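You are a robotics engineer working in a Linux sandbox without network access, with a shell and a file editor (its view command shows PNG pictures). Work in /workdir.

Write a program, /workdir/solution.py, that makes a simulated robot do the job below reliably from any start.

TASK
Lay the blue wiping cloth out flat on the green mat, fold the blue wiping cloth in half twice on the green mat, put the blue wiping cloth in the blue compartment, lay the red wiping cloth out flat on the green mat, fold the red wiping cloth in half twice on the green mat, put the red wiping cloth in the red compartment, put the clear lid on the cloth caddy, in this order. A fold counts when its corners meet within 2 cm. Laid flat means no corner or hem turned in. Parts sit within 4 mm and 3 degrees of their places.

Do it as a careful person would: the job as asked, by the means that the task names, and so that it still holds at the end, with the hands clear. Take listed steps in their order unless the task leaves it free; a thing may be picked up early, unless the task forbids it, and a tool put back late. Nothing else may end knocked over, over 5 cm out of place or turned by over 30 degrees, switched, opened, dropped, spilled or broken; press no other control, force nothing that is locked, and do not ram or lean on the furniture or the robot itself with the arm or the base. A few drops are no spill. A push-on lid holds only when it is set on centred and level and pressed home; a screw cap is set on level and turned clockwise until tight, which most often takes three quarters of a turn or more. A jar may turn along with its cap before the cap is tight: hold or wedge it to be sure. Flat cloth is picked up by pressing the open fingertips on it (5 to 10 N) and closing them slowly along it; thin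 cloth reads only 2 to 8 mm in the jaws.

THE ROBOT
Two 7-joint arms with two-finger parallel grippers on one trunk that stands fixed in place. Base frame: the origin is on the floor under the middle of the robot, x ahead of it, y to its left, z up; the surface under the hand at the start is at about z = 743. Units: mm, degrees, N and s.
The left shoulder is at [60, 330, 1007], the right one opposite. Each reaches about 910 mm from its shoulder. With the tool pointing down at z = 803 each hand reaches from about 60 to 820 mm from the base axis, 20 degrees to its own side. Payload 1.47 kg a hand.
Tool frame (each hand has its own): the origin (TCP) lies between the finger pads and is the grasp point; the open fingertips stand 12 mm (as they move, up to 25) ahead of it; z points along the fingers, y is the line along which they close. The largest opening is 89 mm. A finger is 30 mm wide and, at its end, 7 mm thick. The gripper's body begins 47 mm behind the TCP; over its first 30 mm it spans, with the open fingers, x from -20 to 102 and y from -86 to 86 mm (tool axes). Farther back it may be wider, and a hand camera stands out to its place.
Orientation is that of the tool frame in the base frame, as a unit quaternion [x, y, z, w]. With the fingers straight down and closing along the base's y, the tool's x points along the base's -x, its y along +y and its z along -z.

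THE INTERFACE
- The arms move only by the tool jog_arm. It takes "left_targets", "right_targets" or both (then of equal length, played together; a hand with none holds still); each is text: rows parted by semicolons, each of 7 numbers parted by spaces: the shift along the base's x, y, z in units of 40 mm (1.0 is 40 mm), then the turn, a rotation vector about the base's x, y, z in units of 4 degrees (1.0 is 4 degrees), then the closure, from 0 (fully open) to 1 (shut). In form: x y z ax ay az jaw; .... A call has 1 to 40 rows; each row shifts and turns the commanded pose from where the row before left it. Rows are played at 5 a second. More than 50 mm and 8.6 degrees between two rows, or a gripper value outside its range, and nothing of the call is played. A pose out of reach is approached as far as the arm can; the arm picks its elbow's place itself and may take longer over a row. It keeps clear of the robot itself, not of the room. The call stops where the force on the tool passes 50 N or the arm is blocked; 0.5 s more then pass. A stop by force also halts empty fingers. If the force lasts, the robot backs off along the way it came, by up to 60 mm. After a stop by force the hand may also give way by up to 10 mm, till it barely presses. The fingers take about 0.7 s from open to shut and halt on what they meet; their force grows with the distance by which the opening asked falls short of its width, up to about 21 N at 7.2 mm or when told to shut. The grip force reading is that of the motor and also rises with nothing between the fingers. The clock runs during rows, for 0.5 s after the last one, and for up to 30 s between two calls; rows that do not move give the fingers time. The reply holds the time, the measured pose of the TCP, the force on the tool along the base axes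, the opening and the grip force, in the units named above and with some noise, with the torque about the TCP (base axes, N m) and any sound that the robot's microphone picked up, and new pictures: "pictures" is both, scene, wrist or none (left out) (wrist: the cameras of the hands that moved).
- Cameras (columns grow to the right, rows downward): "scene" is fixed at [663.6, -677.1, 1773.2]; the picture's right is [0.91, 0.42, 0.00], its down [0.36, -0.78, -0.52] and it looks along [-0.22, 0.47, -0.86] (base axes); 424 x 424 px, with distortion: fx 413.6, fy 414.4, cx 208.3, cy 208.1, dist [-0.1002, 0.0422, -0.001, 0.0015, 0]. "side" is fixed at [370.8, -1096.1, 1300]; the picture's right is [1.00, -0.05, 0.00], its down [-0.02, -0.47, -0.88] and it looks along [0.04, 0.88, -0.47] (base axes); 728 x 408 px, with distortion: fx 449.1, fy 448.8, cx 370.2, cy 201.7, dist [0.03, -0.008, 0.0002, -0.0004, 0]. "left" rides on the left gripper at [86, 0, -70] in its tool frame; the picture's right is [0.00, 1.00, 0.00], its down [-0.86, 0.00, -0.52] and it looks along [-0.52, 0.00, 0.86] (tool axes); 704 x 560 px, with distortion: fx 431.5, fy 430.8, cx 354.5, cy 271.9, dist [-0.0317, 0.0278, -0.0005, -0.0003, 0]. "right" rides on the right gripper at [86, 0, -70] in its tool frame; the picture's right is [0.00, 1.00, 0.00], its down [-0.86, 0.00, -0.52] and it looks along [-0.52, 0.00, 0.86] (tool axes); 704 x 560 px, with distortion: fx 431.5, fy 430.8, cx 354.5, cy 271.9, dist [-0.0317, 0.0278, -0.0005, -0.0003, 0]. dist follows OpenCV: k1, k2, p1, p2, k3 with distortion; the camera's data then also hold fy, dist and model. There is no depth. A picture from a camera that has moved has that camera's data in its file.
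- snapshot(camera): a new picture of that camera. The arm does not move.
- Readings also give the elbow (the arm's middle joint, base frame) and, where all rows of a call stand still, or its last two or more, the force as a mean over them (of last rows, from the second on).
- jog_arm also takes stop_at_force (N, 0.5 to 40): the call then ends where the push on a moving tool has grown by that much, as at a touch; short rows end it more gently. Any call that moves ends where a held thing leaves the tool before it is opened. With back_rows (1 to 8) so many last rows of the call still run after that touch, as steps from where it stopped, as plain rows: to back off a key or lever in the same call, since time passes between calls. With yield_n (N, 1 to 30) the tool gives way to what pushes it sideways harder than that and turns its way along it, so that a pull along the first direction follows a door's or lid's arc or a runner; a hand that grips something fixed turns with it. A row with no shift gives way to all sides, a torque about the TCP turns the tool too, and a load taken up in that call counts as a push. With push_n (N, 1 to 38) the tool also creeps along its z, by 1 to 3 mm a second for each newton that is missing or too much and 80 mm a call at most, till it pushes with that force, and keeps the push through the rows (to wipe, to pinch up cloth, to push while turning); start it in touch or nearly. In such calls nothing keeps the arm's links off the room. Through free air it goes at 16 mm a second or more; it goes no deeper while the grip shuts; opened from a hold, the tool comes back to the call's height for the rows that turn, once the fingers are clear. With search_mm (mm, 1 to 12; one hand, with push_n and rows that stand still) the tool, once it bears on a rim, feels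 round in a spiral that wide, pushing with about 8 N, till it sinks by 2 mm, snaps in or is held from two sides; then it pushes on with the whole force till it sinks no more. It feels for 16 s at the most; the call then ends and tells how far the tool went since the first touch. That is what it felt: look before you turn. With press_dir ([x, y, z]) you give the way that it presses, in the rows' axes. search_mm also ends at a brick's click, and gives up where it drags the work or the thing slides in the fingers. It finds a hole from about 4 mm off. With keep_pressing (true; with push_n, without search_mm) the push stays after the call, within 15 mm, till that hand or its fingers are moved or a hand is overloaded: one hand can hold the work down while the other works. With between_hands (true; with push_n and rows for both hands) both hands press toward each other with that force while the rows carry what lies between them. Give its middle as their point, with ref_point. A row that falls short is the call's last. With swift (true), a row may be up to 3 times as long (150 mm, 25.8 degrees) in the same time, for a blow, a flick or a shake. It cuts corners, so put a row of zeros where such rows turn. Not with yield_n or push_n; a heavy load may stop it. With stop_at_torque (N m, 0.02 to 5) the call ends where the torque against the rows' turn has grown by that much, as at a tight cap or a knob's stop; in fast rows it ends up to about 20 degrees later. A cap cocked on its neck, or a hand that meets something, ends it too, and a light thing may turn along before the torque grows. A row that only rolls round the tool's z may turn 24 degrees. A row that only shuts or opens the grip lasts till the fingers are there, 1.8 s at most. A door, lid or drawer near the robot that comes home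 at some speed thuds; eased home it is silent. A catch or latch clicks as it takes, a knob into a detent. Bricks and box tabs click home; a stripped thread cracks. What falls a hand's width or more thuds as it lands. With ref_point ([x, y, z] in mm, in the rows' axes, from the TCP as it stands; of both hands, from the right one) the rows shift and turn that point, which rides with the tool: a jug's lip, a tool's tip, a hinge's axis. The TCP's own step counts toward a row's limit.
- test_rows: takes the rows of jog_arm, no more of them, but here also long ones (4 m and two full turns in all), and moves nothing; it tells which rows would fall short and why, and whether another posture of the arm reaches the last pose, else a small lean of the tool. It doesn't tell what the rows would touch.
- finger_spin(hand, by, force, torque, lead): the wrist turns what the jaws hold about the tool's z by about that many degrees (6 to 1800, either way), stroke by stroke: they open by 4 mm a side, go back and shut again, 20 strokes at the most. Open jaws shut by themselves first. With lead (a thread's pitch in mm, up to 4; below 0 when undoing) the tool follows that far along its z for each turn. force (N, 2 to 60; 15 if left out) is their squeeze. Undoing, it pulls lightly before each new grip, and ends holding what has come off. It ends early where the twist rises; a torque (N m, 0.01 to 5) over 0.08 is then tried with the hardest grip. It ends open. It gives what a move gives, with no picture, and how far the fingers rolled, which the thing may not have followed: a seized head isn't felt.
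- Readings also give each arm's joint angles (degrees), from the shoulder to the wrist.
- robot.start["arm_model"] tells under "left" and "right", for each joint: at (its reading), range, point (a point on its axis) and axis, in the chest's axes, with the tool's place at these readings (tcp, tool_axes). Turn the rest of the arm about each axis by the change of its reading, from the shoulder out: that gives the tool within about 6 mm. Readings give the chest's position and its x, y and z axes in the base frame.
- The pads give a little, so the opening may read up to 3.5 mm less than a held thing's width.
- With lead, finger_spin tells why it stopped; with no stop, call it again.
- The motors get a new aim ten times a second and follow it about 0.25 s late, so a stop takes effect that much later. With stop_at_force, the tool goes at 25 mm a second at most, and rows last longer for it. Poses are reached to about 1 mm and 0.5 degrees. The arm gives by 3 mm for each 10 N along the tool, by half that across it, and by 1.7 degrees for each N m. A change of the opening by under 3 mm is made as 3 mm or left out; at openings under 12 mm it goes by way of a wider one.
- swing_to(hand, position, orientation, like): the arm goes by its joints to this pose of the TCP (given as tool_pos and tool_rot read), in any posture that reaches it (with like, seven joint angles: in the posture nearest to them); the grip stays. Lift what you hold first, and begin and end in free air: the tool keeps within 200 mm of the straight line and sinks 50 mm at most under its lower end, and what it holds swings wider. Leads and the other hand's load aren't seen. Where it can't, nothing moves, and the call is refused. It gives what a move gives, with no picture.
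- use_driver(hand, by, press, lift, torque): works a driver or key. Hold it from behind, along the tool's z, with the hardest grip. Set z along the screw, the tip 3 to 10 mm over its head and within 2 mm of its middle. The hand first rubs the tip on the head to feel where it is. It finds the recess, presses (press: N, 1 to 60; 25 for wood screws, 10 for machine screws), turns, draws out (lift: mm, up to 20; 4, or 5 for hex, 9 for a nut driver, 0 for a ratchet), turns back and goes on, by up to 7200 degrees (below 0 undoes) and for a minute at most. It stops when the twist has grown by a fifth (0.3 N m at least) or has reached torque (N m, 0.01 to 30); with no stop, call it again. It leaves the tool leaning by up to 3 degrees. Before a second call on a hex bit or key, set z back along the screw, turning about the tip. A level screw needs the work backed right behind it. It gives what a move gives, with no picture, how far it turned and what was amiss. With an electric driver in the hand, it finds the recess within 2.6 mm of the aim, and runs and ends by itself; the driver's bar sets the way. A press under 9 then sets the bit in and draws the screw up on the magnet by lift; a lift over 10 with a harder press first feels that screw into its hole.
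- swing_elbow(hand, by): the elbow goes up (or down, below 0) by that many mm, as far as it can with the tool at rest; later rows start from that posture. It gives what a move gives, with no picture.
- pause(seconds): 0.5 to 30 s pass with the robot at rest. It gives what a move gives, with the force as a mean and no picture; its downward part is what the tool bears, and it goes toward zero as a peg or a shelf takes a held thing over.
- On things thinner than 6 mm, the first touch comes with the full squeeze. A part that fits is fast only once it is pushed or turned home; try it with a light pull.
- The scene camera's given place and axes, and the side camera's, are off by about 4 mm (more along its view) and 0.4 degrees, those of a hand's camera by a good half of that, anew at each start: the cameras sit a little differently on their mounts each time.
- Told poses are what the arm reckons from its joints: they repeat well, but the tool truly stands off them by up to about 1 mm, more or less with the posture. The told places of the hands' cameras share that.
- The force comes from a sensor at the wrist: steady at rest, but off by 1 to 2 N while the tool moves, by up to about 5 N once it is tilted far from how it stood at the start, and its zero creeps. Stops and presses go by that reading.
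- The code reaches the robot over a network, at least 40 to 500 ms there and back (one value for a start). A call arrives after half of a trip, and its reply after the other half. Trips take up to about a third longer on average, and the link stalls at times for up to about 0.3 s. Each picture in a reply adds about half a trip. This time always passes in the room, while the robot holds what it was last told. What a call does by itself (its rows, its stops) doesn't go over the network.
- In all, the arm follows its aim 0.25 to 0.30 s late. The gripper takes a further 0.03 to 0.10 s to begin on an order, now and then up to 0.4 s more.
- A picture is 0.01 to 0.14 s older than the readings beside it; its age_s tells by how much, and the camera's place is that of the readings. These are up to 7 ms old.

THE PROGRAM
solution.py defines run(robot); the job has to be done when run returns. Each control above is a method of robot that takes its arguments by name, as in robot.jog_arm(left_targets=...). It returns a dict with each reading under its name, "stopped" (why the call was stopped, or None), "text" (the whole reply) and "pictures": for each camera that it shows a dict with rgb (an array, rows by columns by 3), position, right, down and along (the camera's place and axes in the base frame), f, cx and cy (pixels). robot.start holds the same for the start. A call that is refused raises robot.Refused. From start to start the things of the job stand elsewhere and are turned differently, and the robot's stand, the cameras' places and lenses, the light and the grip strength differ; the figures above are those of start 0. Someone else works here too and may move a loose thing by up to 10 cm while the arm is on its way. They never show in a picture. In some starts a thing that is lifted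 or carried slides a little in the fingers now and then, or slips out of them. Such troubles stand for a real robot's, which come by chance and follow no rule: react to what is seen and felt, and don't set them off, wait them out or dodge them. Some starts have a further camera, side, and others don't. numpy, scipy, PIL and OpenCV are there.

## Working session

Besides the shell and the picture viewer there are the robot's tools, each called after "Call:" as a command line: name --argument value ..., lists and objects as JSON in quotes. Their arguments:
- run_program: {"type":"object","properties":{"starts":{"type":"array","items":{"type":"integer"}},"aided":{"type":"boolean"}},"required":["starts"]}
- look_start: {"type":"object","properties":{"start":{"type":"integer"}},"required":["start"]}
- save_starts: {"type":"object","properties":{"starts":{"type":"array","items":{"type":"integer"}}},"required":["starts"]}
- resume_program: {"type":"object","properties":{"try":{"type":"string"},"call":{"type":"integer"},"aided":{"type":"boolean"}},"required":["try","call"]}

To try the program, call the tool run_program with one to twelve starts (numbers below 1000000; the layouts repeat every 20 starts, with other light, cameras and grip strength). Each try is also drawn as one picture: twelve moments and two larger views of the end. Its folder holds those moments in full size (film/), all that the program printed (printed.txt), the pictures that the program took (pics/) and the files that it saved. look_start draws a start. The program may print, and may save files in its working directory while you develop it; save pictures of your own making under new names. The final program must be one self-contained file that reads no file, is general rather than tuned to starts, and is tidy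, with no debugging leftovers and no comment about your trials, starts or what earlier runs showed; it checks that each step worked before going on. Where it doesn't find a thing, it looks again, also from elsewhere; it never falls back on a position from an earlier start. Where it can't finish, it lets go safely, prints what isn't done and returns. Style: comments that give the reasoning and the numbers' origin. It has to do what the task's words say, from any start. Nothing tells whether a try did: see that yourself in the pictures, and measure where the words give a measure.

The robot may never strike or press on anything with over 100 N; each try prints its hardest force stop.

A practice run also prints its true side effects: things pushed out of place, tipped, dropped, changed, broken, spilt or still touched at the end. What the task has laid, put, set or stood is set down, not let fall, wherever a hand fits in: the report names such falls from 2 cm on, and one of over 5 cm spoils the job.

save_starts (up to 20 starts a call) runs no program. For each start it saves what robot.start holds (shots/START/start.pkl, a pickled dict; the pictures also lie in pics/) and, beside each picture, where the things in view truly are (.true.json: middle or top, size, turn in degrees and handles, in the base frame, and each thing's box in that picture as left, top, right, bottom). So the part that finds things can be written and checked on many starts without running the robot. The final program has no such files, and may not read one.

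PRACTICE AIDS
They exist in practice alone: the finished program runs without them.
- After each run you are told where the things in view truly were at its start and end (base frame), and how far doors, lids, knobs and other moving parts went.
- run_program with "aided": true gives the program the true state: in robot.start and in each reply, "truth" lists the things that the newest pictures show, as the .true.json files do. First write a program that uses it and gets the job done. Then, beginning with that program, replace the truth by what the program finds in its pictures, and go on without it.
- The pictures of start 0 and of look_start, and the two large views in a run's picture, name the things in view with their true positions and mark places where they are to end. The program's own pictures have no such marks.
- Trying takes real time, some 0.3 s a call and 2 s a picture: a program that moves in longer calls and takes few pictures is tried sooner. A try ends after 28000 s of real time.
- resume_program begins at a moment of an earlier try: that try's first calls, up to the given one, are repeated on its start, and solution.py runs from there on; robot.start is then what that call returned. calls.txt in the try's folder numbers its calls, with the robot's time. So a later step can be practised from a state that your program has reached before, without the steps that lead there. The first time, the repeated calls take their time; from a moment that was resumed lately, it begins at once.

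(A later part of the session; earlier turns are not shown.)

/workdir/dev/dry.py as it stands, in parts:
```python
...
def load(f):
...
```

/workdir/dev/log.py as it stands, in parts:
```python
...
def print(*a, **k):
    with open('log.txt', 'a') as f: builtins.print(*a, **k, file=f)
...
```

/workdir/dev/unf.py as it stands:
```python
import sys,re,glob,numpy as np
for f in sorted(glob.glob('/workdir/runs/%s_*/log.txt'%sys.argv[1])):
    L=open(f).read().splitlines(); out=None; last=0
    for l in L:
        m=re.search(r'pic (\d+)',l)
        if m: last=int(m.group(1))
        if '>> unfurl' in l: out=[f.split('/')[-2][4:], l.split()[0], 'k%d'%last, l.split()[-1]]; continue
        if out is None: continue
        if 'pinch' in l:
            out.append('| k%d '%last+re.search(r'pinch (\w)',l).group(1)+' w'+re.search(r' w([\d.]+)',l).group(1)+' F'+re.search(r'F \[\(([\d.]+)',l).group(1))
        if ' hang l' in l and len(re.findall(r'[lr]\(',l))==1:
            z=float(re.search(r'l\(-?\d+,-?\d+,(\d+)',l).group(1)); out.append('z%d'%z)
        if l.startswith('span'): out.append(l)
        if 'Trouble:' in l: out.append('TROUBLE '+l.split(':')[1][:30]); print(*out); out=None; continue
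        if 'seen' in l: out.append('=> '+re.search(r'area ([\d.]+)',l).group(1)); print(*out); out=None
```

```bash
cd /workdir; python3 - <<'E'
import pickle,glob
f=sorted(glob.glob('runs/039_start17/k_*.pkl'))[-1]
shot,t,tips,col,T=pickle.load(open(f,'rb'))
print(f); 
for x in T: print(x)
E
cat runs/028_start17/log.txt | cut -c1-220 | head -120
```

```text
runs/039_start17/k_02.pkl
{'name': 'blue wiping cloth', 'centre': [454.0, 104.0, 751.0], 'corners': [[522.0, 35.0, 754.0], [531.0, 168.0, 748.0], [394.0, 179.0, 745.0], [389.0, 37.0, 756.0]], 'top_z': 764.0, 'own_corners': [[402.0, 163.0, 744.0], [396.0, 174.0, 744.0], [394.0, 179.0, 745.0], [394.0, 173.0, 748.0]], 'lies_open': 0.26}
{'name': 'green mat', 'top': [489.0, 95.0, 743.0], 'size': [350.0, 380.0], 'yaw': -90.0}
{'name': 'blue compartment', 'top': [394.0, -210.0, 744.0], 'size': [176.0, 176.0], 'yaw': -90.0}
{'name': 'red wiping cloth', 'centre': [690.0, 369.0, 758.0], 'corners': [[738.0, 284.0, 752.0], [768.0, 436.0, 763.0], [619.0, 419.0, 758.0], [612.0, 356.0, 741.0]], 'top_z': 792.0, 'own_corners': [[601.0, 394.0, 756.0], [668.0, 355.0, 741.0], [662.0, 307.0, 744.0], [713.0, 466.0, 741.0]], 'lies_open': 0.24}
{'name': 'red compartment', 'top': [575.0, -210.0, 744.0], 'size': [176.0, 176.0], 'yaw': -90.0}
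{'name': 'clear lid', 'centre': [540.0, -446.0, 758.0], 'size': [184.0, 366.0, 37.0], 'yaw': 99.0, 'tilt': 0, 'foot_top_z': [740.0, 777.0]}
{'name': 'cloth caddy', 'centre': [484.0, -210.0, 765.0], 'size': [184.0, 366.0, 50.0], 'yaw': -90.0, 'tilt': 0, 'foot_top_z': [740.0, 790.0]}
clock 06:08:24
/workdir/runs/028_start17
  4s pic 1 right 373,414,-2 381,323,-2 357,247,10 505,359,-1 0.28
  8s pic 2 right 373,414,-2 381,323,-2 357,247,10 505,359,-1 0.28
 15s pic 3 left 373,414,-2 381,323,-2 357,247,10 505,359,-1 0.28
mats [(array([491.,  95.]), array([370., 340.])), (array([487.9,  94.8]), array([370.6, 341. ])), (array([490.,  94.]), array([376., 346.]))]
mat [489.4  95.8] [489.0, 95.0, 743.0] {'right': array([1.52073996, 0.95803675]), 'left': array([-0.27283988, -1.89628032])}
 18s pic 4 left 373,414,-2 381,323,-2 357,247,10 505,359,-1 0.28
     seen sides [187, 139, 128, 162] cut 26 dent 55 skew 8 area 0.255 at [423, 302] -26
     hem way None
 18s >> unfurl 373,414,-2 381,323,-2 357,247,10 505,359,-1 0.28
     pinch l [482, 333] y98 w2.7 F [(2.7, -1.2)]
 33s pic 5 right 513,192,148 473,78,78 501,145,187 494,161,366 0.17
 36s    hang l(400,-64,364)w2.7 435,-15,138 390,-99,65 414,-58,176 404,-40,355 0.15
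 42s    laid l(399,441,8)w2.7 392,295,-2 317,168,4 442,329,-2 406,467,0 0.44
 45s pic 6 right 392,295,-2 317,168,4 442,329,-2 406,467,0 0.44
     pinch r [327, 208] y-262 w2.4 F [(3.6, 1.9)]
span 307
 61s    hang l(191,240,210)w2.7 r(190,-65,208)w2.4 159,126,74 199,-103,164 179,37,59 192,264,198 0.21
 65s    laid l(547,239,4)w2.7 r(546,-65,3)w2.4 390,99,9 498,-99,-2 412,41,1 560,261,1 0.46
 70s pic 7 left 382,85,8 499,-101,-2 407,32,2 586,224,1 0.46
     pinch l [413, 91] y136 w2.7 F [(2.7, 2.0)]
span 233
 83s    hang l(779,205,260)w2.7 r(780,-28,260)w2.4 775,225,246 765,-44,205 790,-60,83 761,172,30 0.15
 88s    laid l(410,204,3)w2.7 r(411,-27,4)w2.0 397,224,1 436,-32,1 527,-45,1 624,190,1 0.69
 94s pic 8 right 348,220,4 436,-32,1 541,-41,5 603,213,1 0.76
     seen sides [263, 247, 195, 249] cut 18 dent 15 skew 15 area 0.727 at [478, 95] -2
     hem way -1
     pinch l [579, 183] y178 w2.7 r [374, 190] y-182 w2.4 F [(4.4, 2.0), (2.7, 1.2)]
110s    hang l(748,189,267)w2.7 r(750,-14,267)w2.7 741,-54,253 740,-43,36 757,205,31 744,212,252 0.09
115s    laid l(409,189,1)w2.7 r(409,-12,2)w2.7 397,-51,10 644,-55,1 640,218,1 395,213,1 0.89
118s << lay_by_hem 357,-54,5 625,-64,1 635,206,1 363,215,1 0.97
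H spread=6 draw=5 0.97
120s pic 9 right 357,-54,5 625,-64,1 635,206,1 363,215,1 0.97
     seen sides [270, 267, 274, 269] cut 6 dent 5 skew 2 area 0.926 at [495, 77] -2
120s FLAT [0.1 2. ] skew 2 357,-54,5 625,-64,1 635,206,1 363,215,1 0.97
120s >> fold_first 357,-54,5 625,-64,1 635,206,1 363,215,1 0.97
     pinch l [496, 189] y88 w2.4 r [489, -33] y-272 w2.4 F [(6.1, 1.3), (6.1, 1.1)]
136s    hang l(308,201,150)w2.4 r(309,-24,150)w2.4 291,-50,35 303,-48,24 314,222,24 293,222,33 0.12
140s    laid l(498,200,14)w2.4 r(501,-24,14)w2.4 388,-51,6 385,-51,1 384,222,1 384,221,3 0.48
146s pic 10 right 388,-51,6 385,-51,1 384,222,1 384,221,3 0.5
     seen sides [137, 275, 137, 274] cut 5 dent 3 skew -2 area 0.480 at [454, 87] +0
R1 lean=35 shallow=3 taut=3 step=24 bias=0 land=10 [[0, 1, -2], [-3, 0, -5]] sides [137, 275, 137, 274] cut 5 dent 3 skew -2 area 0.480 at [454, 87] +0
146s >> fold_second 388,-51,6 385,-51,1 384,222,1 384,221,3 0.5
     pinch l [493, 90] y181 w10.5 r [412, 89] y1 w9.5 F [(9.7, 4.0), (9.1, 4.4)]
163s    hang l(492,300,148)w10.5 r(412,300,148)w3.7 394,287,18 412,314,-2 400,314,27 386,320,43 0.09
167s    laid l(492,36,13)w10.5 r(413,36,15)w4.1 378,149,1 404,177,1 389,150,6 380,137,7 0.27
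172s    hang l(492,300,148)w10.5 r(412,300,148)w3.1 390,293,18 415,305,-2 398,311,26 385,319,44 0.08
175s    laid l(492,36,10)w10.5 r(414,37,14)w3.1 377,145,1 403,174,4 387,148,6 378,133,6 0.26
180s    hang l(491,300,148)w10.5 r(412,300,148)w3.1 389,297,20 414,295,-2 397,303,25 384,310,42 0.07
186s    laid l(492,37,13)w10.5 r(413,37,15)w3.1 376,141,1 402,171,4 386,145,6 377,129,6 0.25
194s pic 11 right 380,142,1 409,170,4 391,145,6 381,131,6 0.28
     seen sides [133, 146, 143, 157] cut 17 dent 14 skew -3 area 0.270 at [453, 84] +0
R2 lean=35 shallow=5 w=54 press=13 taut=0 bias=2 land=2 tilt=0 pace=9 48 [[-10, -5, -3], [19, 23, 0], [1, -2, 2], [-9, -16, 2]] sides [133, 146, 143, 157] cut 17 dent 14 skew -3 area 0.270 at [453, 84] +0
     pinch r [451, 24] y-179 w3.1 F [(5.3, 0.6)]
207s    hang r(454,233,145)w3.1 390,210,22 416,226,2 407,233,29 404,239,49 0.07
211s    laid r(455,36,5)w3.1 383,152,1 415,177,5 406,154,5 402,138,6 0.26
215s pic 12 right 384,149,1 416,174,5 408,148,6 404,128,6 0.3
     seen sides [143, 158, 140, 163] cut 15 dent 14 skew -9 area 0.290 at [457, 84] -6
RR deep=40 out=8 anchor=0.5 press=8 lean=0 shallow=3 land=6 step=24 48 [[-19, -1, -4], [13, 24, 0], [5, -2, 2], [1, -22, 2]] sides [143, 158, 140, 163] cut 15 dent 14 skew -9 area 0.290 at [457, 84] -6
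     pinch r [451, 14] y-181 w2.4 F [(11.1, 1.6)]
228s    hang r(457,263,170)w2.4 410,245,25 457,277,2 456,282,31 416,288,71 0.09
232s    laid r(458,38,6)w2.4 395,155,1 446,193,6 443,167,6 406,129,3 0.29
236s pic 13 right 395,155,1 446,192,7 443,167,6 406,127,3 0.32
     seen sides [140, 165, 148, 162] cut 16 dent 19 skew -14 area 0.304 at [469, 92] -1
RR deep=24 out=3 anchor=0 press=14 lean=0 shallow=3 land=6 step=24 76 [[-28, -5, -3], [24, 32, 3], [20, 7, 2], [-16, -33, -1]] sides [140, 165, 148, 162] cut 16 dent 19 skew -14 area 0.304 at [469, 92] -1
237s pic 14 right 395,155,1 446,192,7 443,167,6 406,127,3 0.32
     seen sides [141, 163, 149, 164] cut 16 dent 19 skew -16 area 0.306 at [469, 93] -1
     hem way None
237s >> unfurl 395,155,1 446,192,7 443,167,6 406,127,3 0.32
     pinch l [463, 162] y62 w2.0 F [(6.7, 2.3)]
255s pic 15 right 529,95,17 459,37,148 488,131,373 528,114,132 0.11
259s    hang l(398,-62,408)w2.0 435,-125,54 405,-157,181 398,-69,408 438,-63,166 0.12
265s    laid l(398,498,6)w2.0 457,149,1 359,376,-2 399,492,6 382,395,-2 0.47
269s pic 16 right 457,149,1 359,376,-2 399,492,7 382,395,-2 0.47
     pinch r [440, 178] y-293 w2.4 F [(4.1, 1.3)]
span 368
284s    hang l(190,272,209)w2.0 r(191,-96,208)w2.4 197,-121,198 174,60,57 191,265,209 203,79,56 0.19
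288s    laid l(545,271,2)w2.0 r(545,-94,2)w2.4 558,-117,-1 419,54,1 546,264,2 476,98,1 0.37
293s pic 17 left 559,-121,-2 412,40,1 538,230,8 473,83,1 0.36
     pinch l [445, 35] y225 w2.7 F [(4.4, 2.0)]
span 175
310s    hang l(779,171,260)w2.7 r(779,4,261)w2.4 793,-18,251 790,184,244 812,170,71 817,20,59 0.14
315s    laid l(410,172,5)w2.7 r(411,4,5)w2.4 425,-20,1 424,189,1 550,209,5 600,-24,16 0.6
320s pic 18 right 428,-28,1 434,195,1 555,215,5 606,-23,16 0.62
     seen sides [200, 248, 220, 192] cut 24 dent 17 skew -17 area 0.595 at [514, 94] +0
     hem way None
320s >> unfurl 428,-28,1 434,195,1 555,215,5 606,-23,16 0.62
     pinch l [583, -2] y86 w2.4 F [(3.4, 1.8)]
338s pic 19 right 520,118,150 480,197,53 507,156,168 498,114,363 0.18
340s    hang l(399,-65,321)w2.4 438,-77,97 385,7,2 421,-40,115 408,-86,310 0.18
346s    laid l(399,390,8)w2.4 404,193,2 381,122,1 437,246,2 407,377,2 0.49
350s pic 20 right 404,193,2 381,122,1 437,246,2 407,377,2 0.49
     pinch r [371, 155] y-300 w2.7 F [(4.2, 1.0)]
span 297
368s    hang l(191,236,210)w2.4 r(191,-60,209)w2.7 219,32,162 201,-81,199 208,114,55 195,216,196 0.18
372s    laid l(547,235,4)w2.4 r(545,-60,1)w2.7 568,31,1 560,-82,1 440,87,1 562,215,4 0.33
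377s pic 21 left 579,22,1 560,-82,1 465,130,1 458,68,27 0.27
     pinch l [522, 142] y113 w2.7 F [(4.9, 2.7)]
span 219
390s    hang l(780,197,260)w2.7 r(780,-22,260)w2.7 807,74,243 794,-42,251 790,207,205 712,187,201 0.23
394s    laid l(411,196,6)w2.7 r(409,-22,1)w2.7 445,67,1 424,-42,1 438,201,18 369,187,2 0.24
400s pic 22 right 451,70,1 430,-44,1 452,201,21 370,192,2 0.29
     seen sides [93, 253, 109, 252] cut 34 dent 18 skew -61 area 0.284 at [403, 88] +0
     hem way None
400s >> unfurl 451,70,1 430,-44,1 452,201,21 370,192,2 0.29
     pinch l [408, -17] y81 w2.7 F [(5.6, 1.6)]
416s pic 23 right 427,134,153 498,115,360 491,208,150 520,138,41 0.14
419s    hang l(399,-63,358)w2.7 342,-48,139 409,-85,346 402,23,140 452,-38,30 0.16
425s    laid l(400,436,7)w2.7 343,241,25 415,418,6 407,337,-2 448,138,1 0.46
428s pic 24 right 343,241,25 415,418,6 407,337,-2 448,138,1 0.46
     pinch r [438, 171] y-300 w2.7 F [(4.4, 1.2)]
span 334
445s    hang l(191,255,210)w2.7 r(191,-79,210)w2.7 167,70,85 205,232,209 161,78,60 204,-96,203 0.19
449s    laid l(546,255,3)w3.1 r(546,-78,2)w2.7 418,77,3 561,233,2 397,83,9 561,-96,-1 0.41
454s pic 25 left 401,47,3 576,169,1 382,55,9 561,-97,-1 0.44
     pinch l [414, 62] y135 w4.1 F [(4.6, 2.4)]
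span 222
467s    hang l(779,199,261)w2.4 r(779,-23,261)w2.7 780,198,257 827,203,43 779,-48,32 794,-40,253 0.15
472s    laid l(409,198,3)w2.4 r(409,-22,2)w2.7 409,197,0 629,200,24 615,-68,1 424,-41,3 0.83
```

```bash
cd /workdir; python3 dev/unf.py 028; python3 dev/unf.py 027; python3 dev/rh.py 028 | cut -c1-110
```

```text
start0 14s k4 0.29 | k4 l w2.8 F4.7 z367 | k6 r w2.8 F6.5 span 323 | k7 l w2.8 F3.7 span 249 => 0.807
start0 261s k16 0.32 | k16 l w3.2 F7.6 z368 | k18 r w3.2 F6.3 span 358 | k19 l w6.4 F3.3 span 208 => 0.457
start0 608s k32 0.26 | k32 l w2.8 F8.7 z394 | k34 r w2.3 F4.6 span 323 | k35 l w4.4 F4.4 span 160 => 0.416
start10 14s k4 0.3 | k4 l w2.8 F5.3 z346 | k6 r w2.8 F4.6 span 317 | k7 l w2.8 F4.6 span 224 => 0.908
start13 15s k4 0.27 | k4 l w2.4 F7.2 z335 | k6 r w2.7 F4.3 span 322 => 0.325
start13 75s k8 0.33 | k8 l w3.1 F5.4 z318 | k10 r w2.4 F4.6 span 318 | k11 l w4.1 F6.5 span 218 => 0.473
start13 156s k12 0.48 | k12 l w9.5 F6.3 z370 | k14 r w2.4 F3.6 span 333 | k15 l w2.0 F4.7 span 184 => 0.804
start13 397s k23 0.27 | k23 l w2.0 F6.0 z231 => 0.246
start13 433s k27 0.26 | k27 l w2.4 F8.3 z274 => 0.298
start13 466s k31 0.32 | k31 l w2.4 F4.4 z328 | k33 r w2.4 F2.4 span 309 | k34 l w4.4 F3.5 span 178 => 0.453
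start13 543s k35 0.46 | k35 l w3.7 F3.0 z330 | k37 r w3.1 F3.7 span 290 => 0.257
start13 608s k39 0.28 | k39 l w3.7 F1.8 z291 => 0.317
start14 14s k4 0.27 | k4 l w2.0 F7.4 z349 | k6 r w2.9 F2.8 span 321 | k7 l w2.9 F3.2 span 209 => 0.803
start15 16s k4 0.32 | k4 l w2.4 F3.3 z364 | k6 r w4.1 F2.8 span 211 => 0.678
start17 18s k4 0.28 | k4 l w2.7 F2.7 z364 | k6 r w2.4 F3.6 span 307 | k7 l w2.7 F2.7 span 233 => 0.727
start17 237s k14 0.32 | k14 l w2.0 F6.7 z408 | k16 r w2.4 F4.1 span 368 | k17 l w2.7 F4.4 span 175 => 0.595
start17 320s k18 0.62 | k18 l w2.4 F3.4 z321 | k20 r w2.7 F4.2 span 297 | k21 l w2.7 F4.9 span 219 => 0.284
start17 400s k22 0.29 | k22 l w2.7 F5.6 z358 | k24 r w2.7 F4.4 span 334 | k25 l w4.1 F4.6 span 222 => 0.834
start2 14s k4 0.3 | k4 l w2.3 F4.1 z387 | k6 r w3.1 F3.9 span 303 | k7 l w2.7 F3.7 span 222 => 0.694
start3 17s k5 0.3 | k5 l w2.7 F3.0 z381 | k7 r w2.4 F2.9 span 216 => 0.673
start3 70s k8 0.66 | k8 l w2.7 F2.9 z364 | k10 r w2.7 F9.8 span 334 | k11 l w4.1 F3.5 span 196 => 0.476
start3 152s k12 0.47 | k12 l w4.8 F5.1 z230 => 0.210
start3 190s k16 0.23 | k16 l w4.4 F8.5 z229 => 0.263
start3 225s k20 0.28 | k20 l w2.4 F9.7 z340 | k22 r w3.2 F5.8 span 296 | k23 l w4.4 F4.9 span 233 => 0.363
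start3 361s k26 0.36 | k26 l w2.7 F6.9 z340 | k28 r w2.4 F2.7 span 328 | k29 l w4.1 F7.7 span 219 => 0.420
start3 454s k31 0.43 | k31 l w2.7 F5.8 z329 | k33 r w2.7 F5.1 span 341 | k34 l w4.8 F5.0 span 195 => 0.429
start3 536s k35 0.44 | k35 l w4.1 F4.2 z376 | k37 r w2.7 F7.5 span 324 | k38 l w4.8 F4.6 span 205 TROUBLE  stopped in row 18 (right hand
start4 14s k4 0.27 | k4 l w3.1 F6.2 z359 | k6 r w2.7 F3.0 span 300 | k7 l w2.3 F4.0 span 186 => 0.875
start4 256s k15 0.45 | k15 l w3.1 F1.8 TROUBLE  stopped in row 4 (left hand)
start4 276s k16 0.44 | k16 l w3.9 F2.8 TROUBLE  stopped in row 4 (left hand)
start4 297s k17 0.44 | k17 l w3.1 F4.2 TROUBLE  stopped in row 10 (left hand)
start4 317s k18 0.32 | k18 l w3.5 F3.0 TROUBLE  stopped in row 9 (left hand)
start4 337s k19 0.29 | k19 l w3.5 F4.3 TROUBLE  stopped in row 7 (left hand)
start4 357s k20 0.33 | k20 l w3.1 F2.5 TROUBLE  stopped in row 10 (left hand)
start4 379s k21 0.23 | k21 l w3.1 F2.8 TROUBLE  stopped in row 10 (left hand)
start4 400s k22 0.17 | k22 l w3.5 F8.8 TROUBLE  stopped in row 10 (left hand)
start4 419s k23 0.24 | k23 l w3.5 F8.5 TROUBLE  stopped in row 13 (left hand)
start4 440s k24 0.36 | k24 l w2.7 F4.1 TROUBLE  stopped in row 9 (left hand)
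start4 458s k25 0.25 | k25 l w3.9 F5.5 TROUBLE  stopped in row 11 (left hand)
start4 478s k26 0.34 | k26 l w0.4 F4.0 TROUBLE  the left hand holds no cloth
start4 499s k27 0.34 | k27 l w2.3 F4.1 z397 | k29 r w0.0 F3.4 | k30 r w1.6 F5.4 span 375 TROUBLE  stopped in row 4 (right hand)
start4 570s k31 0.28 | k31 l w10.1 F3.2 TROUBLE  stopped in row 6 (left hand)
start4 598s k33 0.32 | k33 l w3.9 F7.1 TROUBLE  stopped in row 10 (left hand)
start4 619s k34 0.22 | k34 l w3.1 F5.1 TROUBLE  stopped in row 10 (left hand)
start4 638s k35 0.23 | k35 l w2.3 F4.0 TROUBLE  stopped in row 10 (left hand)
start4 657s k36 0.22 | k36 l w2.7 F5.4 TROUBLE  stopped in row 10 (left hand)
start4 676s k37 0.26 | k37 l w3.5 F4.0 TROUBLE  stopped in row 10 (left hand)
start4 694s k38 0.21 | k38 l w2.0 F8.6 TROUBLE  stopped in row 10 (left hand)
start4 713s k39 0.27 | k39 l w3.5 F2.5 TROUBLE  stopped in row 11 (left hand)
start4 734s k40 0.25 | k40 l w2.7 F6.3 TROUBLE  stopped in row 7 (left hand)
start4 752s k41 0.33 | k41 l w2.7 F4.8 TROUBLE  stopped in row 6 (left hand)
start4 769s k42 0.36 | k42 l w2.3 F2.5 TROUBLE  stopped in row 11 (left hand)
start4 790s k43 0.28 | k43 l w2.3 F5.9 TROUBLE  stopped in row 7 (left hand)
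start4 807s k44 0.32 | k44 l w3.9 F4.4 TROUBLE  stopped in row 2 (left hand)
start4 825s k45 0.32 | k45 l w3.1 F2.8 TROUBLE  stopped in row 10 (left hand)
start4 843s k46 0.25 | k46 l w2.7 F7.0 TROUBLE  stopped in row 10 (left hand)
start5 25s k4 0.27 | k4 l w3.2 F6.9 z323 | k6 r w2.9 F5.1 span 264 | k7 l w2.9 F3.2 span 229 => 0.832
start5 209s k11 0.27 | k11 l w7.2 F7.1 z230 => 0.239
start5 254s k14 0.26 | k14 l w2.5 F7.5 z371 | k16 r w2.9 F4.0 span 227 => 0.795
start5 488s k25 0.28 | k25 l w2.9 F5.6 z326 | k27 r w2.5 F6.7 span 323 | k28 l w2.1 F3.7 span 198 => 0.779
start6 17s k4 0.28 | k4 l w2.6 F3.6 z370 | k6 r w2.6 F3.0 span 283 | k7 l w2.6 F2.5 span 238 => 0.884
start8 17s k5 0.29 | k5 l w2.7 F5.1 z370 | k7 r w2.4 F3.8 span 338 | k8 l w2.4 F4.1 span 231 => 0.794
start0 15s k4 0.29 | k4 l w2.8 F6.2 z381 | k6 r w3.2 F5.3 span 315 | k7 l w2.1 F3.1 span 179 => 0.885
start0 217s k14 0.46 | k14 l w2.3 F6.7 TROUBLE  the hands would touch each ot
start0 241s k15 0.46 | k15 l w2.3 F9.1 z228 => 0.248
start0 274s k19 0.26 | k19 l w3.2 F8.5 z257 | k21 r w3.2 F5.9 span 270 | k22 l w2.8 F3.8 span 243 => 0.492
start0 404s k25 0.58 | k25 l w4.8 F3.8 z246 => 0.336
start0 440s k29 0.36 | k29 l w2.3 F2.1 z359 | k31 r w2.3 F4.2 TROUBLE  the left hand holds no cloth
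start0 484s k33 0.41 | k33 l w2.8 F4.8 z311 | k35 r w2.8 F5.1 span 268 | k36 l w2.8 F5.3 span 234 => 0.781
start1 18s k4 0.27 | k4 l w3.2 F4.3 z279 | k6 r w2.8 F3.4 span 260 | k7 l w2.8 F4.4 span 151 => 0.550
start1 91s k8 0.55 | k8 l w0.0 F3.7 TROUBLE  the left hand holds no cloth
start1 110s k9 0.59 | k9 l w0.0 F2.8 TROUBLE  the left hand holds no cloth
start1 129s k10 0.6 | k10 l w2.8 F2.6 z373 | k12 r w2.8 F4.5 span 358 | k13 l w7.2 F2.7 span 208 => 0.932
start10 16s k4 0.3 | k4 l w2.8 F4.6 z365 | k6 r w2.4 F4.5 span 309 | k7 l w2.4 F3.2 span 245 => 0.781
start10 511s k25 0.46 | k25 l w5.2 F5.1 z307 | k27 r w2.8 F2.6 span 241 => 0.392
start10 564s k28 0.39 | k28 l w2.4 F2.5 z256 => 0.262
start10 605s k32 0.28 | k32 l w3.8 F7.7 z263 => 0.229
start10 638s k36 0.25 | k36 l w0.0 F8.5 TROUBLE  the left hand holds no cloth
start11 19s k4 0.3 | k4 l w4.0 F4.7 z231 => 0.274
start11 51s k8 0.3 | k8 l w2.4 F4.8 z250 => 0.273
start11 84s k12 0.29 | k12 l w4.8 F5.0 z231 => 0.222
start11 116s k16 0.25 | k16 l w3.6 F6.1 z303 | k18 r w2.8 F6.2 span 329 | k19 l w2.0 F4.3 span 207 => 0.821
start12 25s k5 0.3 | k5 l w2.9 F4.9 z347 | k7 r w2.4 F2.3 span 318 | k8 l w1.9 F2.4 span 245 => 0.927
start12 214s k14 0.53 | k14 l w5.3 F6.4 TROUBLE  the hands would touch each ot
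start12 232s k15 0.54 | k15 l w5.3 F8.0 z228 => 0.276
start12 266s k19 0.29 | k19 l w4.1 F6.8 z235 => 0.254
start12 296s k23 0.26 | k23 l w2.9 F8.0 z336 | k25 r w2.4 F3.3 span 298 | k26 l w2.4 F5.2 span 234 => 0.686
start12 372s k27 0.69 | k27 l w1.9 F3.6 z310 | k29 r w2.4 F4.2 span 248 => 0.642
start12 433s k30 0.64 | k30 l w1.9 F4.0 TROUBLE  the hands would touch each ot
start12 455s k32 0.58 | k32 l w1.9 F7.4 z231 | k34 r w3.6 F2.2 span 204 => 0.500
start12 514s k35 0.48 | k35 l w2.4 F4.5 z341 | k37 r w2.9 F3.4 span 298 | k38 l w2.4 F5.0 span 223 => 0.776
start13 17s k4 0.27 | k4 l w3.1 F7.6 z311 | k6 r w2.4 F3.5 span 298 | k7 l w2.4 F4.1 span 239 => 0.939
start13 235s k16 0.29 | k16 l w2.4 F2.1 z307 | k18 r w2.4 F3.1 span 323 | k19 l w2.4 F4.2 span 214 => 0.952
start14 16s k4 0.27 | k4 l w2.3 F7.2 z351 | k6 r w2.9 F3.5 span 319 | k7 l w4.1 F3.8 span 220 => 0.464
start14 280s k19 0.26 | k19 l w2.3 F2.4 z352 | k21 r w2.9 F2.4 span 314 | k22 l w2.9 F2.8 span 201 => 0.819
start16 18s k4 0.29 | k4 l w2.9 F5.5 z309 | k6 r w0.0 F4.7 | k7 r w2.3 F5.6 span 275 | k8 l w2.3 F2.6 span 225 => 0.774
start3 21s k5 0.3 | k5 l w2.7 F4.3 z318 | k7 r w2.7 F5.1 span 290 | k8 l w2.4 F4.5 span 187 => 0.647
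start3 99s k9 0.64 | k9 l w2.7 F2.4 z334 | k11 r w2.4 F4.6 span 316 | k12 l w0.0 F3.7 | k13 l w2.0 F5.4 span 185 => 0.332
start3 207s k14 0.33 | k14 l w3.6 F6.4 z230 => 0.261
start3 239s k17 0.27 | k17 l w2.7 F4.1 z327 | k19 r w2.4 F6.1 span 297 => 0.400
start3 305s k21 0.4 | k21 l w7.1 F3.3 z362 | k23 r w4.1 F5.7 span 304 | k24 l w2.7 F5.0 span 183 => 0.754
start3 551s k32 0.47 | k32 l w5.3 F7.3 z305 | k34 r w3.2 F5.9 span 252 => 0.329
start5 26s k4 0.27 | k4 l w2.9 F2.3 z285 | k6 r w2.5 F3.1 span 277 | k7 l w2.9 F2.0 span 201 => 0.653
start5 226s k14 0.28 | k14 l w2.9 F4.5 z336 | k16 r w2.5 F3.6 span 315 | k17 l w2.9 F2.7 span 229 => 0.674
start5 525s k28 0.32 | k28 l w3.2 F5.1 z232 => 0.240
start5 572s k32 0.24 | k32 l w4.4 F9.1 z233 => 0.193
start5 617s k36 0.2 | k36 l w5.5 F8.5 z267 => 0.284
start5 662s k40 0.3 | k40 l w0.0 F6.1 TROUBLE  the left hand holds no cloth
start5 679s k41 0.31 | k41 l w0.0 F5.2 TROUBLE  the left hand holds no cloth
start7 18s k4 0.29 | k4 l w2.6 F3.7 z342 | k6 r w2.6 F4.3 span 294 | k7 l w2.6 F3.5 span 248 => 0.849
start7 184s k12 0.29 | k12 l w4.0 F7.6 z286 | k14 r w2.3 F3.9 span 243 => 0.316
start7 235s k15 0.32 | k15 l w2.6 F2.4 z331 | k17 r w2.3 F2.5 span 297 | k18 l w2.3 F5.2 span 206 => 0.469
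start7 348s k20 0.5 | k20 l w3.6 F4.4 z261 => 0.295
start7 381s k24 0.31 | k24 l w8.2 F4.2 z409 | k26 r w2.6 F3.9 span 345 | k27 l w2.6 F1.9 span 216 => 0.731
3 5 0 k11 way+1 open 0.94->0.97 sides 264 272 hem 272 tail 276 shear -4 +0 | hang H [5, 16, -14] [7, -18, -13]
3 5 15 k8 way-1 open 0.69->0.93 sides 267 246 hem 273 tail 204 shear +13 -60 | hang H [-3, 23, -15] [-2, -20, 
3 5 15 k10 way-1 open 0.93->0.95 sides 269 246 hem 274 tail 206 shear +11 -61 | hang H [-3, 19, -16] [-2, -20,
3 5 15 k27 way-1 open 0.94->0.94 sides 260 238 hem 273 tail 215 shear -21 -79 | hang H [-4, 18, -15] [-2, -20,
3 5 15 k35 way-1 open 0.94->0.95 sides 257 244 hem 274 tail 216 shear -26 -84 | hang H [-5, 19, -15] [-1, -22,
3 5 2 k9 way+1 open 0.72->0.83 sides 271 201 hem 237 tail 256 shear +39 +38 | hang H [6, 21, -13] [41, -42, -2
3 5 6 k15 way+1 open 0.94->0.92 sides 241 216 hem 273 tail 251 shear -47 -68 | hang H [9, 20, -12] [5, -19, -1
3 5 6 k28 way+1 open 0.93->0.80 sides 220 174 hem 274 tail 247 shear -7 -38 | hang H [8, 23, -13] [7, -19, -14
3 5 8 k14 way+1 open 0.93->0.97 sides 269 267 hem 275 tail 273 shear +8 +6 | hang H [11, 19, -9] [5, -22, -15]
3 10 15 k16 way-1 open 0.95->0.96 sides 270 244 hem 275 tail 207 shear +9 -62 | hang H [-5, 17, -15] [-2, -22,
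3 10 15 k25 way-1 open 0.93->0.94 sides 259 243 hem 273 tail 216 shear -25 -82 | hang H [-7, 17, -14] [-1, -22
3 10 6 k17 way+1 open 0.93->0.94 sides 254 214 hem 271 tail 251 shear -54 -71 | hang H [8, 21, -12] [4, -18, -
3 10 6 k25 way+1 open 0.93->0.90 sides 223 222 hem 273 tail 247 shear -41 -67 | hang H [8, 20, -12] [16, -24, 
3 10 8 k12 way-1 open 0.94->0.91 sides 268 268 hem 259 tail 276 shear -25 -8 | hang H [-19, 9, -26] [-9, -16, 
3 20 0 k23 way+1 open 0.51->0.80 sides 259 196 hem 266 tail 273 shear -27 -22 | hang H [6, 18, -14] [4, -42, -
3 20 0 k28 way+1 open 0.92->0.96 sides 272 260 hem 274 tail 273 shear -14 -15 | hang H [4, 16, -14] [8, -19, -
3 20 0 k30 way-1 open 0.94->0.98 sides 266 270 hem 273 tail 275 shear +4 +6 | hang H [-4, 18, -11] [-12, -17, 
3 20 14 k9 way+1 open 0.82->0.97 sides 268 272 hem 275 tail 267 shear +10 +2 | hang H [10, 19, -10] [4, -21, -
3 20 15 k31 way-1 open 0.94->0.93 sides 253 238 hem 274 tail 216 shear -18 -76 | hang H [-6, 18, -15] [-2, -23
3 20 17 k27 way+1 open 0.87->0.97 sides 266 266 hem 275 tail 271 shear -7 -11 | hang H [11, 11, -16] [9, -26, 
3 20 5 k30 way+1 open 0.77->0.95 sides 263 247 hem 268 tail 244 shear +7 -18 | hang H [4, 19, -14] [20, -37, 1
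3 20 6 k21 way+1 open 0.93->0.77 sides 220 172 hem 273 tail 246 shear +0 -32 | hang H [9, 19, -12] [6, -19, -1
6 5 0 k26 way-1 open 0.81->0.92 sides 252 245 hem 272 tail 272 shear +20 +20 | hang H [-12, 19, -6] [-16, -21,
6 5 15 k14 way-1 open 0.94->0.95 sides 267 246 hem 274 tail 206 shear +8 -63 | hang H [-5, 18, -15] [-2, -21, 
6 5 15 k23 way-1 open 0.94->0.94 sides 254 239 hem 275 tail 213 shear -14 -76 | hang H [-6, 17, -15] [-2, -21,
6 5 17 k9 way-1 open 0.76->0.97 sides 272 268 hem 269 tail 270 shear +9 +10 | hang H [-4, 23, -15] [-9, -40, -
6 5 2 k12 way-1 open 0.91->0.96 sides 265 271 hem 271 tail 252 shear -13 -32 | hang H [-10, 17, -12] [-9, -26,
6 5 4 k11 way+1 open 0.94->0.95 sides 259 224 hem 260 tail 244 shear -24 -44 | hang H [7, 23, 0] [5, -20, -14]
6 5 5 k9 way+1 open 0.82->0.97 sides 267 259 hem 273 tail 273 shear -3 -3 | hang H [7, 19, -13] [7, -19, -11] 
6 5 6 k19 way+1 open 0.93->0.94 sides 252 216 hem 273 tail 250 shear -28 -52 | hang H [9, 21, -12] [4, -15, -1
6 5 8 k10 way+1 open 0.83->0.94 sides 248 264 hem 276 tail 277 shear +7 +8 | hang H [10, 20, -9] [6, -24, -13]
6 10 15 k12 way-1 open 0.93->0.97 sides 270 246 hem 275 tail 205 shear +11 -62 | hang H [-3, 20, -15] [-2, -21
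6 10 15 k18 way-1 open 0.95->0.96 sides 269 247 hem 275 tail 206 shear +13 -60 | hang H [-4, 19, -15] [-2, -20
6 10 4 k9 way+1 open 0.89->0.93 sides 261 223 hem 251 tail 243 shear -25 -38 | hang H [6, 10, -2] [6, -24, -13
6 20 13 k17 way+1 open 0.80->0.96 sides 267 256 hem 269 tail 246 shear -19 -41 | hang H [-9, 43, -21] [6, -18,
6 20 6 k11 way+1 open 0.93->0.94 sides 258 210 hem 275 tail 248 shear -15 -44 | hang H [8, 23, -11] [6, -17, -
6 20 6 k34 way+1 open 0.93->0.89 sides 251 199 hem 277 tail 246 shear -3 -40 | hang H [7, 23, -13] [7, -17, -1
9 5 10 k9 way+1 open 0.94->0.97 sides 264 261 hem 275 tail 274 shear -23 -23 | hang H [6, 20, -14] [4, -23, -1
9 5 15 k33 way-1 open 0.94->0.95 sides 263 238 hem 274 tail 216 shear -17 -75 | hang H [-5, 18, -15] [-3, -21,
9 5 4 k13 way+1 open 0.93->0.95 sides 258 224 hem 260 tail 243 shear -18 -40 | hang H [9, 16, 4] [5, -22, -14]
9 5 6 k9 way+1 open 0.89->0.94 sides 261 215 hem 270 tail 250 shear -18 -41 | hang H [10, 21, -10] [5, -23, -1
9 5 6 k13 way+1 open 0.93->0.94 sides 254 213 hem 273 tail 250 shear -37 -59 | hang H [10, 19, -11] [4, -20, -
9 10 15 k29 way-1 open 0.94->0.96 sides 264 242 hem 275 tail 216 shear -12 -72 | hang H [-5, 18, -15] [-2, -21
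9 10 5 k18 way-1 open 0.78->0.94 sides 266 249 hem 272 tail 267 shear +25 +18 | hang H [-1, 20, -16] [-10, -17
9 10 5 k32 way+1 open 0.95->0.98 sides 267 250 hem 274 tail 246 shear +3 -26 | hang H [4, 20, -15] [8, -17, -1
9 10 6 k31 way+1 open 0.93->0.87 sides 252 187 hem 275 tail 246 shear +8 -29 | hang H [8, 20, -12] [7, -21, -1
9 20 0 k9 way+1 open 0.80->0.95 sides 270 208 hem 270 tail 250 shear +33 -1 | hang H [6, 15, -13] [4, -19, -14
9 20 15 k20 way-1 open 0.92->0.95 sides 274 240 hem 273 tail 208 shear +27 -44 | hang H [-4, 18, -15] [-2, -20
```

```bash
cd /workdir; for r in 030 031 032 033 038 039; do echo "== $r"; grep -v -E "clock|pic [0-9]" runs/${r}_*/log.txt | cut -c1-230; done; cat dev/fk.py
```

```text
== 030
     seen sides [137, 275, 136, 274] cut 5 dent 3 skew -2 area 0.479 at [454, 87] +0
     pinch l [504, 88] y181 w4.8 F [(7.7, -1.8)]
163s pinched l(503,88,16)w4.8 411,-37,6 407,-39,1 407,210,1 407,209,3 0.42
164s up15 lean l(503,87,31)w4.8 409,-23,6 405,-24,1 404,197,1 404,196,3 0.37
167s B down l(503,87,31)w4.8 408,-20,6 404,-22,1 404,196,1 404,194,3 0.37
169s B shut l(503,87,31)w4.8 r(411,86,11)w5.1 391,7,6 387,6,1 383,163,1 385,159,3 0.32
172s hang l(503,87,149)w4.8 r(411,87,150)w5.1 400,59,72 391,60,66 394,65,64 391,71,72 0.1
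175s    hang l(503,263,145)w4.8 r(411,263,146)w5.1 405,244,65 397,246,59 400,252,58 394,254,70 0.1
179s    laid l(503,35,14)w4.8 r(411,35,14)w5.4 398,98,1 395,111,2 379,105,8 379,104,10 0.19
179s laid l(503,35,14)w4.8 r(411,35,14)w5.4 398,98,1 395,111,2 379,105,8 379,104,10 0.19
188s end SPREAD 22 [[0, 2, -2], [0, -14, -2]] 405,105,1 405,119,3 388,118,7 388,116,9 0.25
== 031
VARIANT two=0, w=85, pa=-10
     seen sides [137, 275, 136, 274] cut 5 dent 4 skew -2 area 0.480 at [454, 87] +0
     pinch l [504, 88] y181 w4.8 F [(7.5, -9.5)]
162s A l(503,86,26)w4.8 420,-28,7 414,-35,1 415,198,1 415,197,3 0.37
165s hang l(503,241,118)w4.8 469,222,1 465,205,1 430,232,1 423,243,6 0.12
165s    hang l(503,241,118)w4.8 469,222,1 465,205,1 430,232,1 424,241,6 0.12
169s    laid l(503,33,9)w4.8 471,119,10 472,124,1 436,123,1 406,132,2 0.19
175s end SPREAD 69 [[21, -3, -4], [-1, 10, -10]] 480,103,11 479,113,1 436,123,1 415,126,5 0.2
== 032
VARIANT two=1, w=60, up=0, pa=-12, pb=-28, zb=10
     seen sides [137, 275, 136, 274] cut 5 dent 3 skew -2 area 0.479 at [454, 87] +0
     pinch l [504, 88] y181 w9.5 F [(7.7, -2.0)]
163s A l(504,87,16)w9.5 408,-45,6 403,-48,1 407,211,1 407,209,3 0.44
172s B shut l(504,87,16)w9.5 r(412,87,14)w9.9 391,-30,6 386,-32,1 396,198,1 396,196,3 0.41
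176s hang l(503,256,130)w3.7 r(412,257,131)w9.9 405,240,14 385,242,8 419,266,13 413,273,24 0.11
176s    hang l(503,256,130)w3.7 r(412,257,131)w9.9 405,239,14 385,239,8 419,265,13 413,272,23 0.11
181s    laid l(504,34,13)w3.7 r(412,35,15)w9.9 405,134,1 403,154,2 429,150,6 415,146,4 0.22
189s end SPREAD 28 [[-15, -7, -2], [3, -19, -1]] 401,131,1 398,150,2 423,147,6 408,140,4 0.26
== 033
VARIANT two=1, w=50, up=0, pa0=-20, pa=-20, pb=-20, zb=8, ina=24
     seen sides [137, 275, 136, 274] cut 5 dent 4 skew -2 area 0.480 at [454, 87] +0
     pinch l [498, 88] y181 w5.4 F [(7.8, 4.6)]
160s A l(498,87,21)w5.4 411,-50,6 407,-51,1 409,220,1 409,218,3 0.46
168s B shut l(498,87,21)w5.1 r(411,86,11)w4.1 399,-38,6 396,-41,1 397,211,1 397,208,3 0.44
172s hang l(498,262,135)w5.1 r(412,262,136)w4.1 400,255,10 392,264,1 396,270,1 395,274,14 0.08
172s    hang l(498,262,135)w5.1 r(412,262,136)w4.1 401,249,10 393,259,1 396,270,1 394,274,14 0.08
176s    laid l(498,34,12)w5.1 r(411,35,13)w4.1 385,135,1 390,158,1 386,161,2 385,153,5 0.25
185s end SPREAD 26 [[4, -4, -1], [-1, -18, -4]] 384,136,1 390,158,1 386,162,2 385,154,5 0.27
== 038
VARIANT w=50
     seen sides [137, 275, 136, 274] cut 5 dent 3 skew -2 area 0.479 at [454, 87] +0
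     pinch l [504, 88] y181 w3.7 F [(7.5, -0.2)]
161s A l(502,86,28)w3.7 413,-43,6 410,-45,1 400,213,1 400,212,3 0.43
163s B down l(503,87,28)w3.7 413,-43,6 410,-45,1 400,213,1 400,212,3 0.44
165s B shut l(503,87,28)w3.7 r(408,87,26)w4.1 404,-34,6 400,-36,1 396,207,1 396,205,3 0.42
169s hang l(502,256,135)w3.7 r(409,257,133)w4.1 418,253,8 405,256,1 409,259,1 404,278,13 0.09
172s laid l(502,48,16)w3.7 r(408,51,15)w4.1 394,157,1 399,178,1 392,180,3 388,171,5 0.25
187s end SPREAD 23 [[7, -3, -2], [6, -13, -4]] 395,162,1 401,182,1 394,185,3 389,175,5 0.27
== 039
VARIANT w=38, up=12, zb=24, lean=15, tail=60
     seen sides [137, 275, 136, 274] cut 5 dent 3 skew -2 area 0.479 at [454, 87] +0
     pinch l [504, 88] y181 w5.1 F [(7.7, 1.3)]
161s A l(502,86,28)w4.8 405,-37,6 401,-38,1 401,212,1 402,210,3 0.43
163s B down l(503,87,28)w4.8 405,-37,6 401,-38,1 401,212,1 402,209,3 0.43
165s B shut l(503,87,28)w4.8 r(408,87,24)w4.4 403,-34,6 399,-35,1 398,208,1 398,205,3 0.42
169s hang l(503,292,143)w4.8 r(408,294,139)w4.1 416,296,16 407,303,7 411,307,6 411,318,18 0.1
172s laid l(503,49,15)w4.8 r(408,50,12)w4.1 400,160,1 394,171,1 392,176,2 393,170,5 0.24
181s end SPREAD 18 [[2, -5, -1], [8, -10, -4]] 402,163,1 396,174,1 394,179,2 394,173,5 0.26
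import pickle, numpy as np
from scipy.spatial.transform import Rotation
M = pickle.load(open('/workdir/shots/0/start.pkl','rb'))['arm_model']
def fk(h, q):
    m = M[h]; pts = np.array(m['point'] + [m['tcp']], float); ax = np.array(m['axis'], float); T = np.array(m['tool_axes']).T
    for j in range(7):
        R = Rotation.from_rotvec(ax[j] / np.linalg.norm(ax[j]) * np.radians(q[j] - m['at'][j])).as_matrix()
        pts[j+1:] = pts[j] + (pts[j+1:] - pts[j]) @ R.T; ax[j+1:] = ax[j+1:] @ R.T; T = R @ T
    return pts + [0, 0, 1007], T
def segd(a, b, c, d):
    t = np.linspace(0, 1, 30)[:, None]
    D = np.linalg.norm((a + t * (b - a))[:, None] - (c + t * (d - c))[None], axis=2)
    i = np.unravel_index(D.argmin(), D.shape)
    return D.min(), i[0] / 29, i[1] / 29
def report(ql, qr):
    L, TL = fk('left', ql); R, TR = fk('right', qr)
    names = {'upper': (0, 3), 'fore': (3, 4), 'wrist': (4, 6), 'hand': (6, 7)}
    print(' L', *[np.round(L[i]).astype(int) for i in (3, 4, 6, 7)]); print(' R', *[np.round(R[i]).astype(int) for i in (3, 4, 6, 7)])
    out = sorted((*segd(L[a], L[b], R[c], R[d]), n, m) for n, (a, b) in names.items() for m, (c, d) in names.items())
    print('   ', ['%s-%s %.0f (%.1f %.1f)' % (o[3], o[4], o[0], o[1], o[2]) for o in out[:3]])
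if __name__ == '__main__':
    report([34, -1, 12, 131, 3, 42, -16], [-94, -70, 95, 112, 73, 78, 67])
    report([23, -14, 20, 138, 4, 35, 3], [-94, -70, 95, 112, 73, 78, 67])
    report([12, -5, 31, 134, 8, 41, -25], [-97, -71, 96, 108, 73, 79, 68])
    report([3, -18, 39, 139, 18, 35, -9], [-97, -71, 96, 108, 73, 79, 68])
    report([18, 20, 29, 111, -13, 52, -36], [-94, -48, 106, 120, 56, 60, -109])
    print('ok')
    report([8, 26, 23, 113, -15, 44, -50], [-58, -52, 102, 122, 61, 63, -79])
    report([100, 23, -47, 132, 0, 21, -122], [-113, -43, 132, 97, 39, 77, 5])
    report([60, -36, 7, 142, 4, 74, -25], [-25, -91, 36, 147, 41, 117, 86])
    report([41, 29, -11, 106, 8, 46, -65], [-94, -70, 95, 112, 73, 78, 67])
    report([120, -14, -70, 138, -48, 62, -97], [-115, -41, 138, 84, 54, 79, 15])
```

```bash
cd /workdir; grep -h "^R1" runs/027_*/log.txt runs/028_*/log.txt | sed -e 's/shallow.*land=[0-9]*//; s/shallow.*w1=[0-9]*//' | cut -c1-170
```

```text
R1 lean=0  [[-35, 5, -7], [-32, -3, -1]] sides [153, 282, 153, 283] cut 8 dent 6 area 0.550 at [464, 37] +2
R1 lean=0  [[44, -1, 0], [44, -2, 0]] sides [154, 281, 151, 275] cut 4 dent 3 area 0.542 at [460, 40] +1
R1 lean=0  [[-41, 1, -3], [-38, 3, -3]] sides [154, 281, 150, 277] cut 5 dent 4 area 0.541 at [458, 41] +1
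R1 lean=35  [[37, -1, -3], [-36, 3, -3]] sides [153, 279, 145, 279] cut 3 dent 3 area 0.532 at [454, 40] +3
R1 lean=35  [[30, -2, -6], [32, -1, -4]] sides [153, 282, 150, 279] cut 7 dent 5 area 0.542 at [458, 141] +1
R1 lean=35  [[1, 5, -2], [2, -5, -1]] sides [139, 282, 138, 284] cut 6 dent 4 area 0.501 at [458, 38] +1
R1 lean=20  [[-32, -4, -5], [24, 0, -14]] sides [156, 287, 155, 281] cut 10 dent 8 area 0.562 at [454, 39] +0
R1 lean=0  [[-32, 2, -3], [31, -5, -9]] sides [158, 286, 153, 283] cut 10 dent 8 area 0.563 at [453, 39] +2
R1 lean=20  [[-40, -3, -7], [32, 5, -4]] sides [157, 288, 155, 284] cut 7 dent 5 area 0.569 at [453, 38] +0
R1 lean=35  [[7, -1, -2], [-5, -9, -13]] sides [141, 279, 140, 278] cut 3 dent 3 area 0.501 at [452, -5] +1
R1 lean=35  [[0, 2, -2], [6, -1, -1]] sides [140, 283, 144, 277] cut 7 dent 5 area 0.506 at [449, -7] -1
R1 lean=35  [[-74, -1, -3], [-64, 9, -1]] sides [166, 282, 166, 275] cut 8 dent 6 area 0.587 at [459, 86] +0
R1 lean=20  [[0, 23, -3], [-11, 22, -2]] sides [146, 287, 134, 290] cut 15 dent 12 area 0.510 at [447, -50] -1
R1 lean=0  [[-11, 2, 0], [13, -1, 0]] sides [138, 279, 144, 283] cut 4 dent 3 area 0.506 at [443, -50] +2
R1 lean=20  [[13, -13, -6], [-4, -1, 0]] sides [143, 284, 144, 283] cut 5 dent 4 area 0.522 at [444, -52] +0
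R1 lean=35  [[8, -7, -7], [-6, 2, 0]] sides [145, 287, 144, 285] cut 5 dent 4 area 0.527 at [446, -48] +0
R1 lean=35  [[14, 0, 0], [0, -1, -2]] sides [142, 280, 137, 278] cut 6 dent 4 area 0.496 at [456, 40] -0
R1 lean=20  [[6, -8, -1], [-12, -27, -1]] sides [139, 277, 135, 284] cut 4 dent 5 area 0.489 at [453, 38] +1
R1 lean=35  [[4, -20, 0], [18, -36, 0]] sides [143, 283, 133, 282] cut 19 dent 13 area 0.494 at [460, 33] +4
R1 lean=35  [[3, -4, -1], [-1, -2, -2]] sides [142, 283, 141, 283] cut 4 dent 3 skew 4 area 0.512 at [442, 41] +0
R1 lean=35  [[-1, -5, -2], [-3, -5, -6]] sides [142, 284, 138, 282] cut 4 dent 3 skew 5 area 0.506 at [442, 41] +1
R1 lean=20  [[10, 2, -3], [10, 3, -2]] sides [139, 277, 136, 278] cut 5 dent 4 skew 2 area 0.489 at [444, 39] +3
R1 lean=35  [[3, 10, -11], [-13, -15, -10]] sides [140, 283, 142, 272] cut 5 dent 7 skew -7 area 0.501 at [446, 39] -1
R1 lean=35  [[13, 8, -2], [11, 3, -4]] sides [140, 282, 141, 279] cut 8 dent 6 skew -2 area 0.504 at [446, -5] +0
R1 lean=35  [[0, 1, -2], [-3, 0, -5]] sides [137, 275, 137, 274] cut 5 dent 3 skew -2 area 0.480 at [454, 87] +0
R1 lean=35  [[-3, 1, -2], [3, -3, -2]] sides [136, 276, 138, 272] cut 6 dent 4 skew -3 area 0.480 at [452, 87] -0
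R1 lean=20  [[-11, -6, 0], [-14, -25, -3]] sides [137, 275, 139, 283] cut 6 dent 5 skew 2 area 0.494 at [443, 39] +0
R1 lean=35  [[6, 2, -2], [-17, -6, -1]] sides [142, 283, 139, 281] cut 4 dent 3 skew 0 area 0.506 at [444, -49] -0
R1 lean=20  [[3, 6, -1], [1, 6, -2]] sides [142, 285, 141, 278] cut 5 dent 4 skew -4 area 0.506 at [445, -51] -0
R1 lean=35  [[4, 11, -4], [6, 6, -1]] sides [136, 272, 140, 281] cut 4 dent 3 skew 1 area 0.488 at [443, 86] -1
```

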